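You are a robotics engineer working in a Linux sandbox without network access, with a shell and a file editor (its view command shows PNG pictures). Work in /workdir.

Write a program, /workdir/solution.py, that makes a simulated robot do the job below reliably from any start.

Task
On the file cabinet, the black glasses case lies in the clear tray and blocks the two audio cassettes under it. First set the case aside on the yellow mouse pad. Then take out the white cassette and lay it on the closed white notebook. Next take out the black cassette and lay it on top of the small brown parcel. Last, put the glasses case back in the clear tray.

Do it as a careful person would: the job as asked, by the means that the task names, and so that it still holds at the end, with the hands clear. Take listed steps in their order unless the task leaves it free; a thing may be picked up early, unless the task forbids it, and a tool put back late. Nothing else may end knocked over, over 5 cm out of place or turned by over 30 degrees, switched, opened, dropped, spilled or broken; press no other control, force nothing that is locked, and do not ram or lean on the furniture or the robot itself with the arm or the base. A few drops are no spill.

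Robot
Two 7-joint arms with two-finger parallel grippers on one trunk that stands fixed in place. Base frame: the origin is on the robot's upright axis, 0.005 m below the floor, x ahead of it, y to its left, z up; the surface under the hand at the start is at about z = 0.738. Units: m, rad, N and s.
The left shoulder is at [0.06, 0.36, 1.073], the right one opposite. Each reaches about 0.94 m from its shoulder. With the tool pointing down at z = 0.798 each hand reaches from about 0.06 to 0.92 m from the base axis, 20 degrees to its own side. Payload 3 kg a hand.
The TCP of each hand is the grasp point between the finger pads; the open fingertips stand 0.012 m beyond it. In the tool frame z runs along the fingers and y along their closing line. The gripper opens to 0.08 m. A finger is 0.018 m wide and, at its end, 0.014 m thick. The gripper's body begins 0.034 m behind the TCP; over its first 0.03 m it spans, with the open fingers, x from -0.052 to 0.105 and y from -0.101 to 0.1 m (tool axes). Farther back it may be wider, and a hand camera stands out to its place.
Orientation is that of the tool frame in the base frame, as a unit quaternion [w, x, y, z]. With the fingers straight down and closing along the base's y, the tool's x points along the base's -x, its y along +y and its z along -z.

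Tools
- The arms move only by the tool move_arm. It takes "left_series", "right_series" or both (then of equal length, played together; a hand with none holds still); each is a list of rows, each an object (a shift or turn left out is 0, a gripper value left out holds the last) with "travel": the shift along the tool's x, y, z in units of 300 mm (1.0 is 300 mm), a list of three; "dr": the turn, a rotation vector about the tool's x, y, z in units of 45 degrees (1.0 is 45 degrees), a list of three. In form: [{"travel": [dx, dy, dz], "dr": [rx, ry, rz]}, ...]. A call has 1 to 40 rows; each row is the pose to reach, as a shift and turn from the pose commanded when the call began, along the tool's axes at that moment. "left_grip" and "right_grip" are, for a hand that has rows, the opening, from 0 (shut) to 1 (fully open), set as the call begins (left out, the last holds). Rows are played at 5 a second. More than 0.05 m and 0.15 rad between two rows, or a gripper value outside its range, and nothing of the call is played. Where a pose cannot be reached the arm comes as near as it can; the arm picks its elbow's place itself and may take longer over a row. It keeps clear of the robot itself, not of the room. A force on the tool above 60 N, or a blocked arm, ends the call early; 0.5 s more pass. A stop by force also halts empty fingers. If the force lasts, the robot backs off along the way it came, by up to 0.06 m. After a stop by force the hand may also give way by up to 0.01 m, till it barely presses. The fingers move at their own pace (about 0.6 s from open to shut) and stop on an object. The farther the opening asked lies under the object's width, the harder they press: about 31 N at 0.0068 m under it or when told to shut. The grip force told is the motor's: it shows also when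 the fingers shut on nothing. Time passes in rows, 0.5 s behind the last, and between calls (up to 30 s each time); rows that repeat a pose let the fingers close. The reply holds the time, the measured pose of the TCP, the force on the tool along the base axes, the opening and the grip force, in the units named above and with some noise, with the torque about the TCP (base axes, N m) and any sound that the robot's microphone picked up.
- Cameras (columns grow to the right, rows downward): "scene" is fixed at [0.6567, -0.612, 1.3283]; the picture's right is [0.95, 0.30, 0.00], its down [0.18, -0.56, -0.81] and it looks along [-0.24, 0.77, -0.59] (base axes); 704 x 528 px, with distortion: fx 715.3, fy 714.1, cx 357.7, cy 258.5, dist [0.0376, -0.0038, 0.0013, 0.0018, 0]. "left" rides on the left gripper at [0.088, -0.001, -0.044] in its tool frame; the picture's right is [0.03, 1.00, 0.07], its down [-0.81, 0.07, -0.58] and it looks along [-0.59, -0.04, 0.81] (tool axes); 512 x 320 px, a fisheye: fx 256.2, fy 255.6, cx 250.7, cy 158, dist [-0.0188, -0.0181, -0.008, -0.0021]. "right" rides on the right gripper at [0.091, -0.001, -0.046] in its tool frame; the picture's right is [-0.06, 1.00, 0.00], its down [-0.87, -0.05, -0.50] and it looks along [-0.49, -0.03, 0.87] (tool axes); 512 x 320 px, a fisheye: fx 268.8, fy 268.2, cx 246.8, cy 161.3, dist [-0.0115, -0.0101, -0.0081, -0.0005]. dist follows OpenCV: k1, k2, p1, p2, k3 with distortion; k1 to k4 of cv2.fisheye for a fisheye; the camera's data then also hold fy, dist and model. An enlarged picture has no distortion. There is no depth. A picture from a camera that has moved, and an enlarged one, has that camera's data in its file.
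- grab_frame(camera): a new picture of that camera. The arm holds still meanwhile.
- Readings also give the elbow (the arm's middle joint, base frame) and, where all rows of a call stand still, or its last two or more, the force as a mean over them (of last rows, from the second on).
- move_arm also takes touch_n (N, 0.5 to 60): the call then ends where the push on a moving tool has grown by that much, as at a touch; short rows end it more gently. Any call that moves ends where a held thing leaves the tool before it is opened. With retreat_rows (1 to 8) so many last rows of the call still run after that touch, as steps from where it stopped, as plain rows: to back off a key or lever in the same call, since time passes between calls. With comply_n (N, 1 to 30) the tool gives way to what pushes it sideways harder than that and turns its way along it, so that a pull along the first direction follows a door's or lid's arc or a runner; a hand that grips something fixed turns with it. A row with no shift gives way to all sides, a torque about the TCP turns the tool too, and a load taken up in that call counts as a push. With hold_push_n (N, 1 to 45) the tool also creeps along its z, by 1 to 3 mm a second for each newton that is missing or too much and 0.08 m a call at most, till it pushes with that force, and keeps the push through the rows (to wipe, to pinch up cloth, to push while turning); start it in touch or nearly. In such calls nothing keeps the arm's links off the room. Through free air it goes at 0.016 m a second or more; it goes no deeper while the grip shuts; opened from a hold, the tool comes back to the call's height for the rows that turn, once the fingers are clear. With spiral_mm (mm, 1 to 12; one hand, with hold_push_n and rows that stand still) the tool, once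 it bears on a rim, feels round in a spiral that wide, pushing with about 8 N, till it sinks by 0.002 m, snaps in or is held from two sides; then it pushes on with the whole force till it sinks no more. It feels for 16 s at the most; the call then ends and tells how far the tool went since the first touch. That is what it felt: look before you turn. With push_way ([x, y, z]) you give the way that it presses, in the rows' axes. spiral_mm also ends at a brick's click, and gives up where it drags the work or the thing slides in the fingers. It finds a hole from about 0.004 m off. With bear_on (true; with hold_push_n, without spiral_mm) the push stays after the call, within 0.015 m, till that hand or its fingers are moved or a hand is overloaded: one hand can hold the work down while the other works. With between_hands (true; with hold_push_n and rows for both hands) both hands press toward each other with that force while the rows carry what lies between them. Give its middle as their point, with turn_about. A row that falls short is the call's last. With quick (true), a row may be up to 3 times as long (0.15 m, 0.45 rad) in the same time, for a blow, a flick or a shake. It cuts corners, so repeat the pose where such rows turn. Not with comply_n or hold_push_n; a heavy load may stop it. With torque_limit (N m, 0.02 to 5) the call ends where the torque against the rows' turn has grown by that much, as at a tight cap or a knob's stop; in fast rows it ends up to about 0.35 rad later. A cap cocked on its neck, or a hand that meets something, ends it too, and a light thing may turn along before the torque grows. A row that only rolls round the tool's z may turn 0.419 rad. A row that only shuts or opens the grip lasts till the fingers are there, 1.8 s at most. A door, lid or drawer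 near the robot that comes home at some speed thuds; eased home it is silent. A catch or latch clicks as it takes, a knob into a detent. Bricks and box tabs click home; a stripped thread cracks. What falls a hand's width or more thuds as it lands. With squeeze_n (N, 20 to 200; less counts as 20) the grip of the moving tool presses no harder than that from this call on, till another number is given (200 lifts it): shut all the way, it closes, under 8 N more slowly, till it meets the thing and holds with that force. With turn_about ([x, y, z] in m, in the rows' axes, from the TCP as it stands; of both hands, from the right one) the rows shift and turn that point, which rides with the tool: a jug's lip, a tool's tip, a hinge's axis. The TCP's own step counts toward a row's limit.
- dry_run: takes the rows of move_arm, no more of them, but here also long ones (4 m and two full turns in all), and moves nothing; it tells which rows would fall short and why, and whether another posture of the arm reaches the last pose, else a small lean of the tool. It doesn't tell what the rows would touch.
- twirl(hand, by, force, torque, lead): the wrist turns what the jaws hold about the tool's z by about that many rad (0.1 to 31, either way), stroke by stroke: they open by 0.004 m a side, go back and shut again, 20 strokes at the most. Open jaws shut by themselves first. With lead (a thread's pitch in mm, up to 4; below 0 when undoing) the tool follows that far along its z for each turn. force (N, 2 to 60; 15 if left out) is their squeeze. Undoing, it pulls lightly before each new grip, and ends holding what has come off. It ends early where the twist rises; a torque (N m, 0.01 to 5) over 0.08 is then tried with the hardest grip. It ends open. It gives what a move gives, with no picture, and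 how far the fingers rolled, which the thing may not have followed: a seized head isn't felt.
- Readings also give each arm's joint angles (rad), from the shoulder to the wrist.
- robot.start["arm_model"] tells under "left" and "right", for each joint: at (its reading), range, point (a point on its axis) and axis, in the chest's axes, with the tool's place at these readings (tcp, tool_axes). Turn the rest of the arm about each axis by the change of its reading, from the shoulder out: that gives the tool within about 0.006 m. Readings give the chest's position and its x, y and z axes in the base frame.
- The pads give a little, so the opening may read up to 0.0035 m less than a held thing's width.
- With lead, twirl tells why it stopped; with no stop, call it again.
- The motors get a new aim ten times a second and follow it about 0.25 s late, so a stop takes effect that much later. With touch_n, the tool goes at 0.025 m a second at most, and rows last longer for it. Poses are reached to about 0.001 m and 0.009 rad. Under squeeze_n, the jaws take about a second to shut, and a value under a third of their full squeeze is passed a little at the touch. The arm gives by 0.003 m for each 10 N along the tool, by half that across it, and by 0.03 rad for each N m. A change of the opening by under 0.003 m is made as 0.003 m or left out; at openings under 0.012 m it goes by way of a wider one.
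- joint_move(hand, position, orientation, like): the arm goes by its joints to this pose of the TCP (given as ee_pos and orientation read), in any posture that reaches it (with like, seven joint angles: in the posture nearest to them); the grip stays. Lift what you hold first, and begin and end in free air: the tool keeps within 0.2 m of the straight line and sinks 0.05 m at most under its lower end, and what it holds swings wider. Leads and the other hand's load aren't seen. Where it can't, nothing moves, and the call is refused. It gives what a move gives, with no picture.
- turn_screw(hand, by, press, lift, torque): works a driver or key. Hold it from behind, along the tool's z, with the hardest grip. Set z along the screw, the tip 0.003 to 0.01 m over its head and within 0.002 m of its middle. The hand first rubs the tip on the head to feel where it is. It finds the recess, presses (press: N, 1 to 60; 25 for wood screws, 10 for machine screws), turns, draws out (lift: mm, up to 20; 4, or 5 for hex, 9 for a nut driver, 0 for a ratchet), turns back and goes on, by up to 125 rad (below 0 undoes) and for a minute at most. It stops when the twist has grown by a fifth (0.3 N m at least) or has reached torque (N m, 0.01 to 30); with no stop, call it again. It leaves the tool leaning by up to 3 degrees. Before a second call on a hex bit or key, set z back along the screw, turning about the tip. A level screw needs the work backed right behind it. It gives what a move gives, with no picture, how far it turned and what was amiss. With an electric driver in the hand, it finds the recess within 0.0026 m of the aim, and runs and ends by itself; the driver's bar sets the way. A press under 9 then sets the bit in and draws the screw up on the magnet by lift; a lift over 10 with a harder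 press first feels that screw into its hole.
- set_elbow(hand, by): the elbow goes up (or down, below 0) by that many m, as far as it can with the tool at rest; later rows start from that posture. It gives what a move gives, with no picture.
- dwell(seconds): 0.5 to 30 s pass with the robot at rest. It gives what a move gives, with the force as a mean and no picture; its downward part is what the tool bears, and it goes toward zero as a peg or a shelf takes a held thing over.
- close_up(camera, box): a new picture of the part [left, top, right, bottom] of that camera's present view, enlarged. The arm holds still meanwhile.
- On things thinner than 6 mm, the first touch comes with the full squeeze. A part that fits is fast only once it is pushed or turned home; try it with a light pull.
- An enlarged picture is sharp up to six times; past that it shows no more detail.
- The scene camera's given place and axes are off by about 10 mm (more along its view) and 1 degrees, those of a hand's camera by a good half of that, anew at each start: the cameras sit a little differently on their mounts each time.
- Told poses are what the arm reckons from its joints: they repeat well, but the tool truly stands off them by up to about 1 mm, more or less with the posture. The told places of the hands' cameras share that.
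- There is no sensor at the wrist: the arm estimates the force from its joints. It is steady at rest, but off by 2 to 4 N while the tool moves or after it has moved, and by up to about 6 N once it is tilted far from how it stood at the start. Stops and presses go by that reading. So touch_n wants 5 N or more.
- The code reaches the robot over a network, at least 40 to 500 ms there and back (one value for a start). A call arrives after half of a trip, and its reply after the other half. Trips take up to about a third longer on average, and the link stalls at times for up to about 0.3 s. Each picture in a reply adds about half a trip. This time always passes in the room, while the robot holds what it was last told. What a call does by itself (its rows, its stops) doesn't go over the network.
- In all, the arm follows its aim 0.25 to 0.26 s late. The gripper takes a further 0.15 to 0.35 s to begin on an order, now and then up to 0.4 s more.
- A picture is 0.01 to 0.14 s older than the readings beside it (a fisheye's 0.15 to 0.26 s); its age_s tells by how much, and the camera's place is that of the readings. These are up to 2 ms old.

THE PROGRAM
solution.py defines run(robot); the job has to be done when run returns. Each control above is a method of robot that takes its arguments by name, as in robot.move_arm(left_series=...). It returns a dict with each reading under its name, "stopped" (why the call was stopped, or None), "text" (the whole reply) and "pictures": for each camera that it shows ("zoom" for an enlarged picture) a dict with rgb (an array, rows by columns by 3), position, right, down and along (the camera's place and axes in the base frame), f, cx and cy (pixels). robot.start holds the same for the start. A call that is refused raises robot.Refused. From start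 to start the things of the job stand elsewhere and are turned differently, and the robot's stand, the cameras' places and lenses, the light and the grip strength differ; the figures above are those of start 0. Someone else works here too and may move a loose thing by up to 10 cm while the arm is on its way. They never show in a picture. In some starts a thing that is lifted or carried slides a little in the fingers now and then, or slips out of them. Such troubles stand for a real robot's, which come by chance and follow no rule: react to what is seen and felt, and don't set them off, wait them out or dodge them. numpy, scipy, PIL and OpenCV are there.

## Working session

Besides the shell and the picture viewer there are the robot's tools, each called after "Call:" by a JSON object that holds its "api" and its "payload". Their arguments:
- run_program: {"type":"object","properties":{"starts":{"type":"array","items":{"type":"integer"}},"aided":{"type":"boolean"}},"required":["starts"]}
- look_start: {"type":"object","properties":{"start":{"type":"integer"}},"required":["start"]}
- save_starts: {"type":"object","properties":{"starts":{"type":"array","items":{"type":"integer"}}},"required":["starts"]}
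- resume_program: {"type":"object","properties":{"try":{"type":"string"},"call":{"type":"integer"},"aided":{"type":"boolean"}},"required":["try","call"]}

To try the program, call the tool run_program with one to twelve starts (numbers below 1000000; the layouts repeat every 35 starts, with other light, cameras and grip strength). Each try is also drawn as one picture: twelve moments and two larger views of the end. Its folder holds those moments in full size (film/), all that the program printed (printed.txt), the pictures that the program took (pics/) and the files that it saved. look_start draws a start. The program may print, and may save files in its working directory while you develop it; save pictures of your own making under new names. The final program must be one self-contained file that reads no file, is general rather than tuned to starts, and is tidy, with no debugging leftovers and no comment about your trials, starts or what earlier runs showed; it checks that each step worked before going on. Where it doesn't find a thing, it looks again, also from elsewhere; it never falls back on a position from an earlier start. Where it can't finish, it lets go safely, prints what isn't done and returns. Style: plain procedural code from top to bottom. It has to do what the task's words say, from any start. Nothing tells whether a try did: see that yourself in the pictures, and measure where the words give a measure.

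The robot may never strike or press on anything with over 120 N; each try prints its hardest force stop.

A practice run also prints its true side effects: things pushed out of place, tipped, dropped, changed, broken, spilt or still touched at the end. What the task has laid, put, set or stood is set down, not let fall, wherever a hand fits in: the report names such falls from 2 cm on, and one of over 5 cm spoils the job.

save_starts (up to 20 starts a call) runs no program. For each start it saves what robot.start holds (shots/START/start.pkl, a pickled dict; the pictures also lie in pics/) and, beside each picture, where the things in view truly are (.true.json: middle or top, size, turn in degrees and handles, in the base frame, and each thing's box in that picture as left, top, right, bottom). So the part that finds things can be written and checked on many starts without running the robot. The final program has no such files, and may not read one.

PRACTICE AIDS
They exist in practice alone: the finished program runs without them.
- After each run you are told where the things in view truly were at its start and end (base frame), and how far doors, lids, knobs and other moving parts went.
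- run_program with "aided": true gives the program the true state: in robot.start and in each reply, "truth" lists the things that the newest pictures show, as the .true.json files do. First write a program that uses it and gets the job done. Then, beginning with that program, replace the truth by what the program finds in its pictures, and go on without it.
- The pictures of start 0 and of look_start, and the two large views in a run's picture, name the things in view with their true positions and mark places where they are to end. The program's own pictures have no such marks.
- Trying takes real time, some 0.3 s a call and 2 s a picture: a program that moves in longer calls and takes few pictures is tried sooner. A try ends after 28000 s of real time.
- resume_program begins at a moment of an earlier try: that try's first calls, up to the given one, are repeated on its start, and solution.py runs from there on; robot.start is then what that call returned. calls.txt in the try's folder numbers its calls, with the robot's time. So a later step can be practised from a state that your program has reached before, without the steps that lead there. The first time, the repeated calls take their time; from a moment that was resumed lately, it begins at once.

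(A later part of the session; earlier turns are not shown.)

View /workdir/runs/049_start20/film.png

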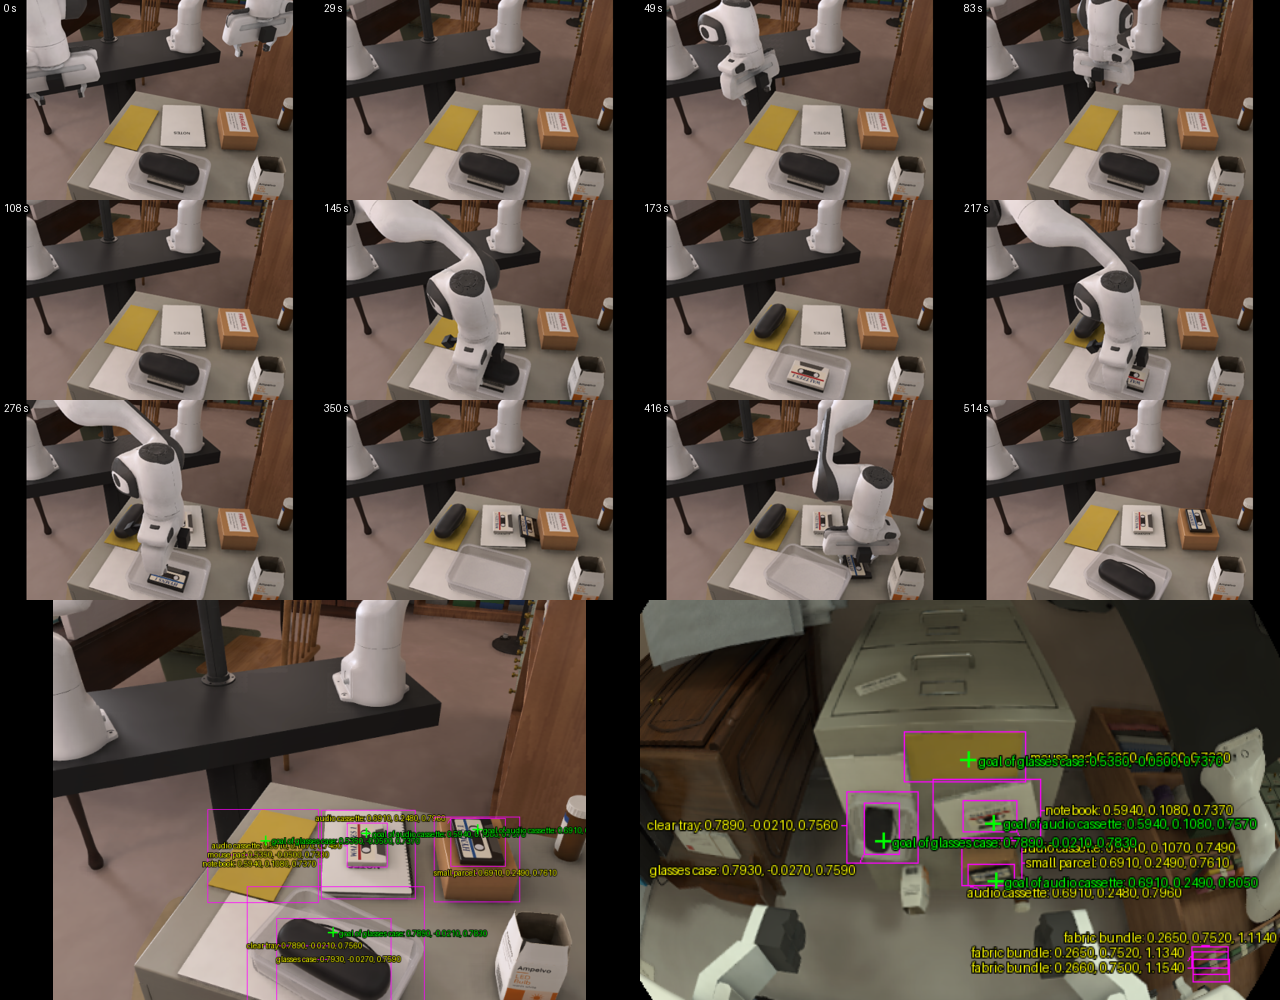

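```bash
cd /workdir && cmp dev/main.py solution.py && echo same && wc -l solution.py && ls -d runs/049* runs/050* && ls runs/049_start21 runs/049_start21/film && grep -nE "open\(|pickle|truth|imwrite|np\.save|\.true" solution.py; python3 - <<'E'
import glob
from PIL import Image, ImageDraw
ds=sorted(glob.glob('/workdir/runs/049_*'))+sorted(glob.glob('/workdir/runs/050_*'))
W,H=500,375
M=Image.new('RGB',(4*W,4*H))
for i,d in enumerate(ds):
    f=sorted(glob.glob(d+'/film/11_*.png'))[0]
    im=Image.open(f).convert('RGB').resize((W,H))
    ImageDraw.Draw(im).text((5,15),d.split('/')[-1],fill=(255,0,0))
    M.paste(im,((i%4)*W,(i//4)*H))
M.save('/workdir/tmp/final_ends.png')
E
```

```text
same
1318 solution.py
runs/049_start20
runs/049_start21
runs/049_start22
runs/049_start23
runs/049_start24
runs/049_start25
runs/049_start26
runs/049_start27
runs/049_start28
runs/049_start29
runs/050_start30
runs/050_start31
runs/050_start32
runs/050_start33
runs/050_start34
runs/049_start21:
calls.txt
film
film.png
pics
printed.txt
solution.py

runs/049_start21/film:
00_0s.png
01_29s.png
02_47s.png
03_74s.png
04_104s.png
05_126s.png
06_158s.png
07_188s.png
08_237s.png
09_303s.png
10_360s.png
11_432s.png
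968:def way_into_the_open(name, level, rise, tree):
1015:    way, pushed = way_into_the_open(name, level, rise, tree)
```

```bash
cd /workdir && for d in runs/049_* runs/050_*; do echo "== $d"; cat $d/printed.txt | cut -c1-200 | tail -12; done
```

```text
== runs/049_start20
Trying the black cassette again: stopped in row 9 (left hand): the held thing left the tool; the commanded pose is now the measured one
Done: the cassettes lie on the notebook and the parcel, and the glasses case is back in the tray.
== runs/049_start21
Done: the cassettes lie on the notebook and the parcel, and the glasses case is back in the tray.
== runs/049_start22
Done: the cassettes lie on the notebook and the parcel, and the glasses case is back in the tray.
== runs/049_start23
Done: the cassettes lie on the notebook and the parcel, and the glasses case is back in the tray.
== runs/049_start24
Done: the cassettes lie on the notebook and the parcel, and the glasses case is back in the tray.
== runs/049_start25
Done: the cassettes lie on the notebook and the parcel, and the glasses case is back in the tray.
== runs/049_start26
Done: the cassettes lie on the notebook and the parcel, and the glasses case is back in the tray.
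== runs/049_start27
Done: the cassettes lie on the notebook and the parcel, and the glasses case is back in the tray.
== runs/049_start28
Done: the cassettes lie on the notebook and the parcel, and the glasses case is back in the tray.
== runs/049_start29
Done: the cassettes lie on the notebook and the parcel, and the glasses case is back in the tray.
== runs/050_start30
Done: the cassettes lie on the notebook and the parcel, and the glasses case is back in the tray.
== runs/050_start31
Done: the cassettes lie on the notebook and the parcel, and the glasses case is back in the tray.
== runs/050_start32
Done: the cassettes lie on the notebook and the parcel, and the glasses case is back in the tray.
== runs/050_start33
Done: the cassettes lie on the notebook and the parcel, and the glasses case is back in the tray.
== runs/050_start34
Done: the cassettes lie on the notebook and the parcel, and the glasses case is back in the tray.
```

View /workdir/tmp/final_ends.png

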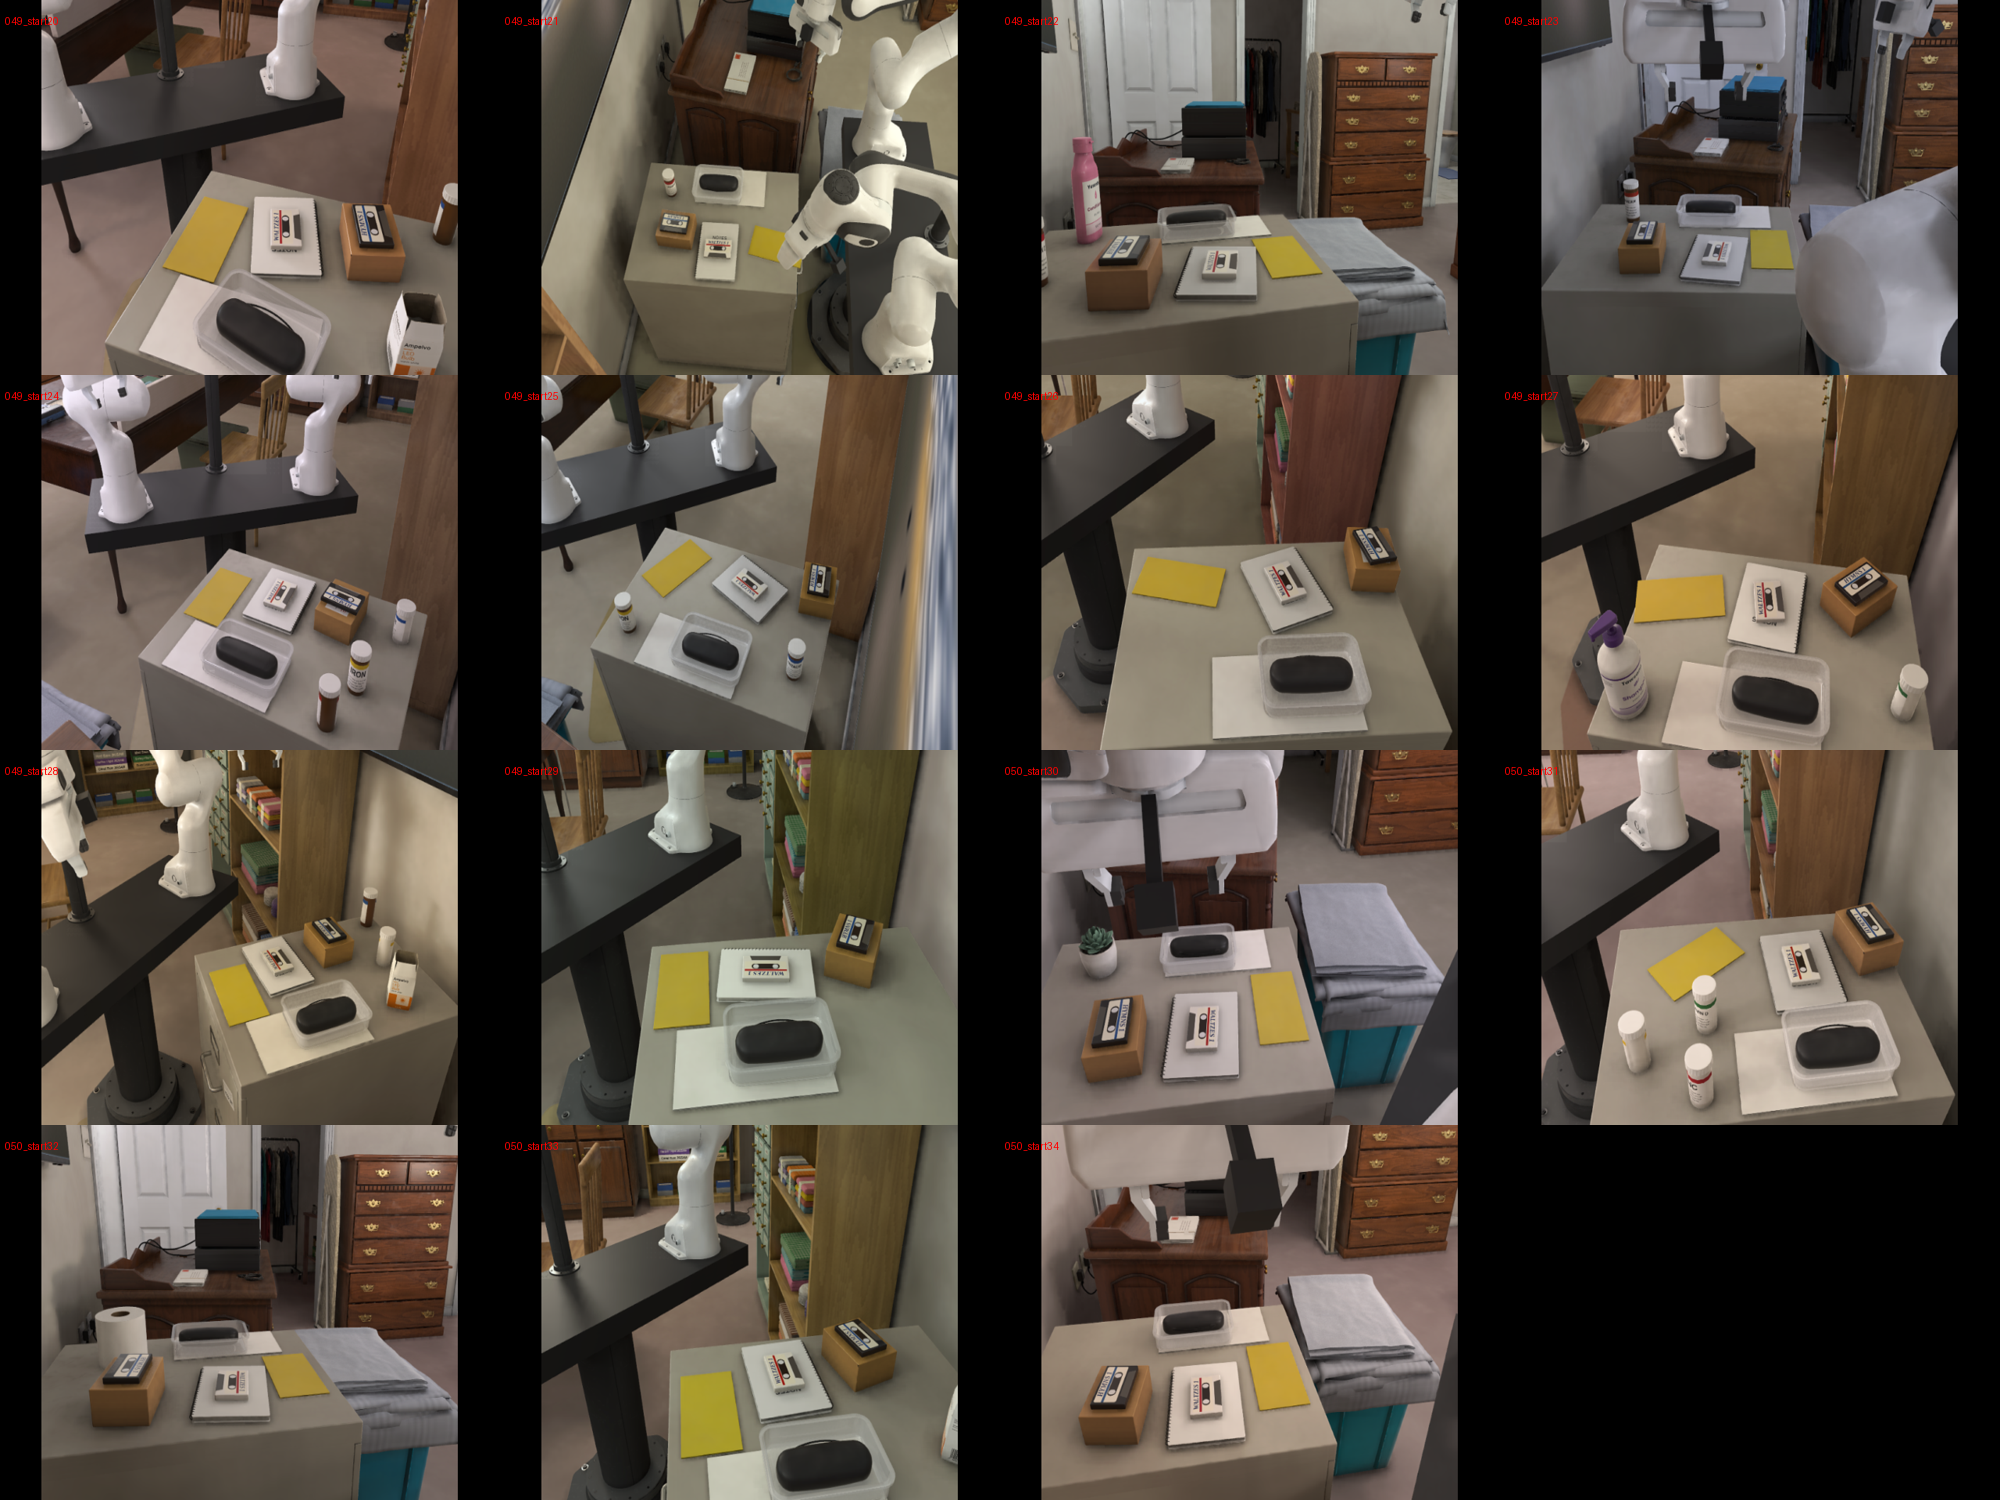

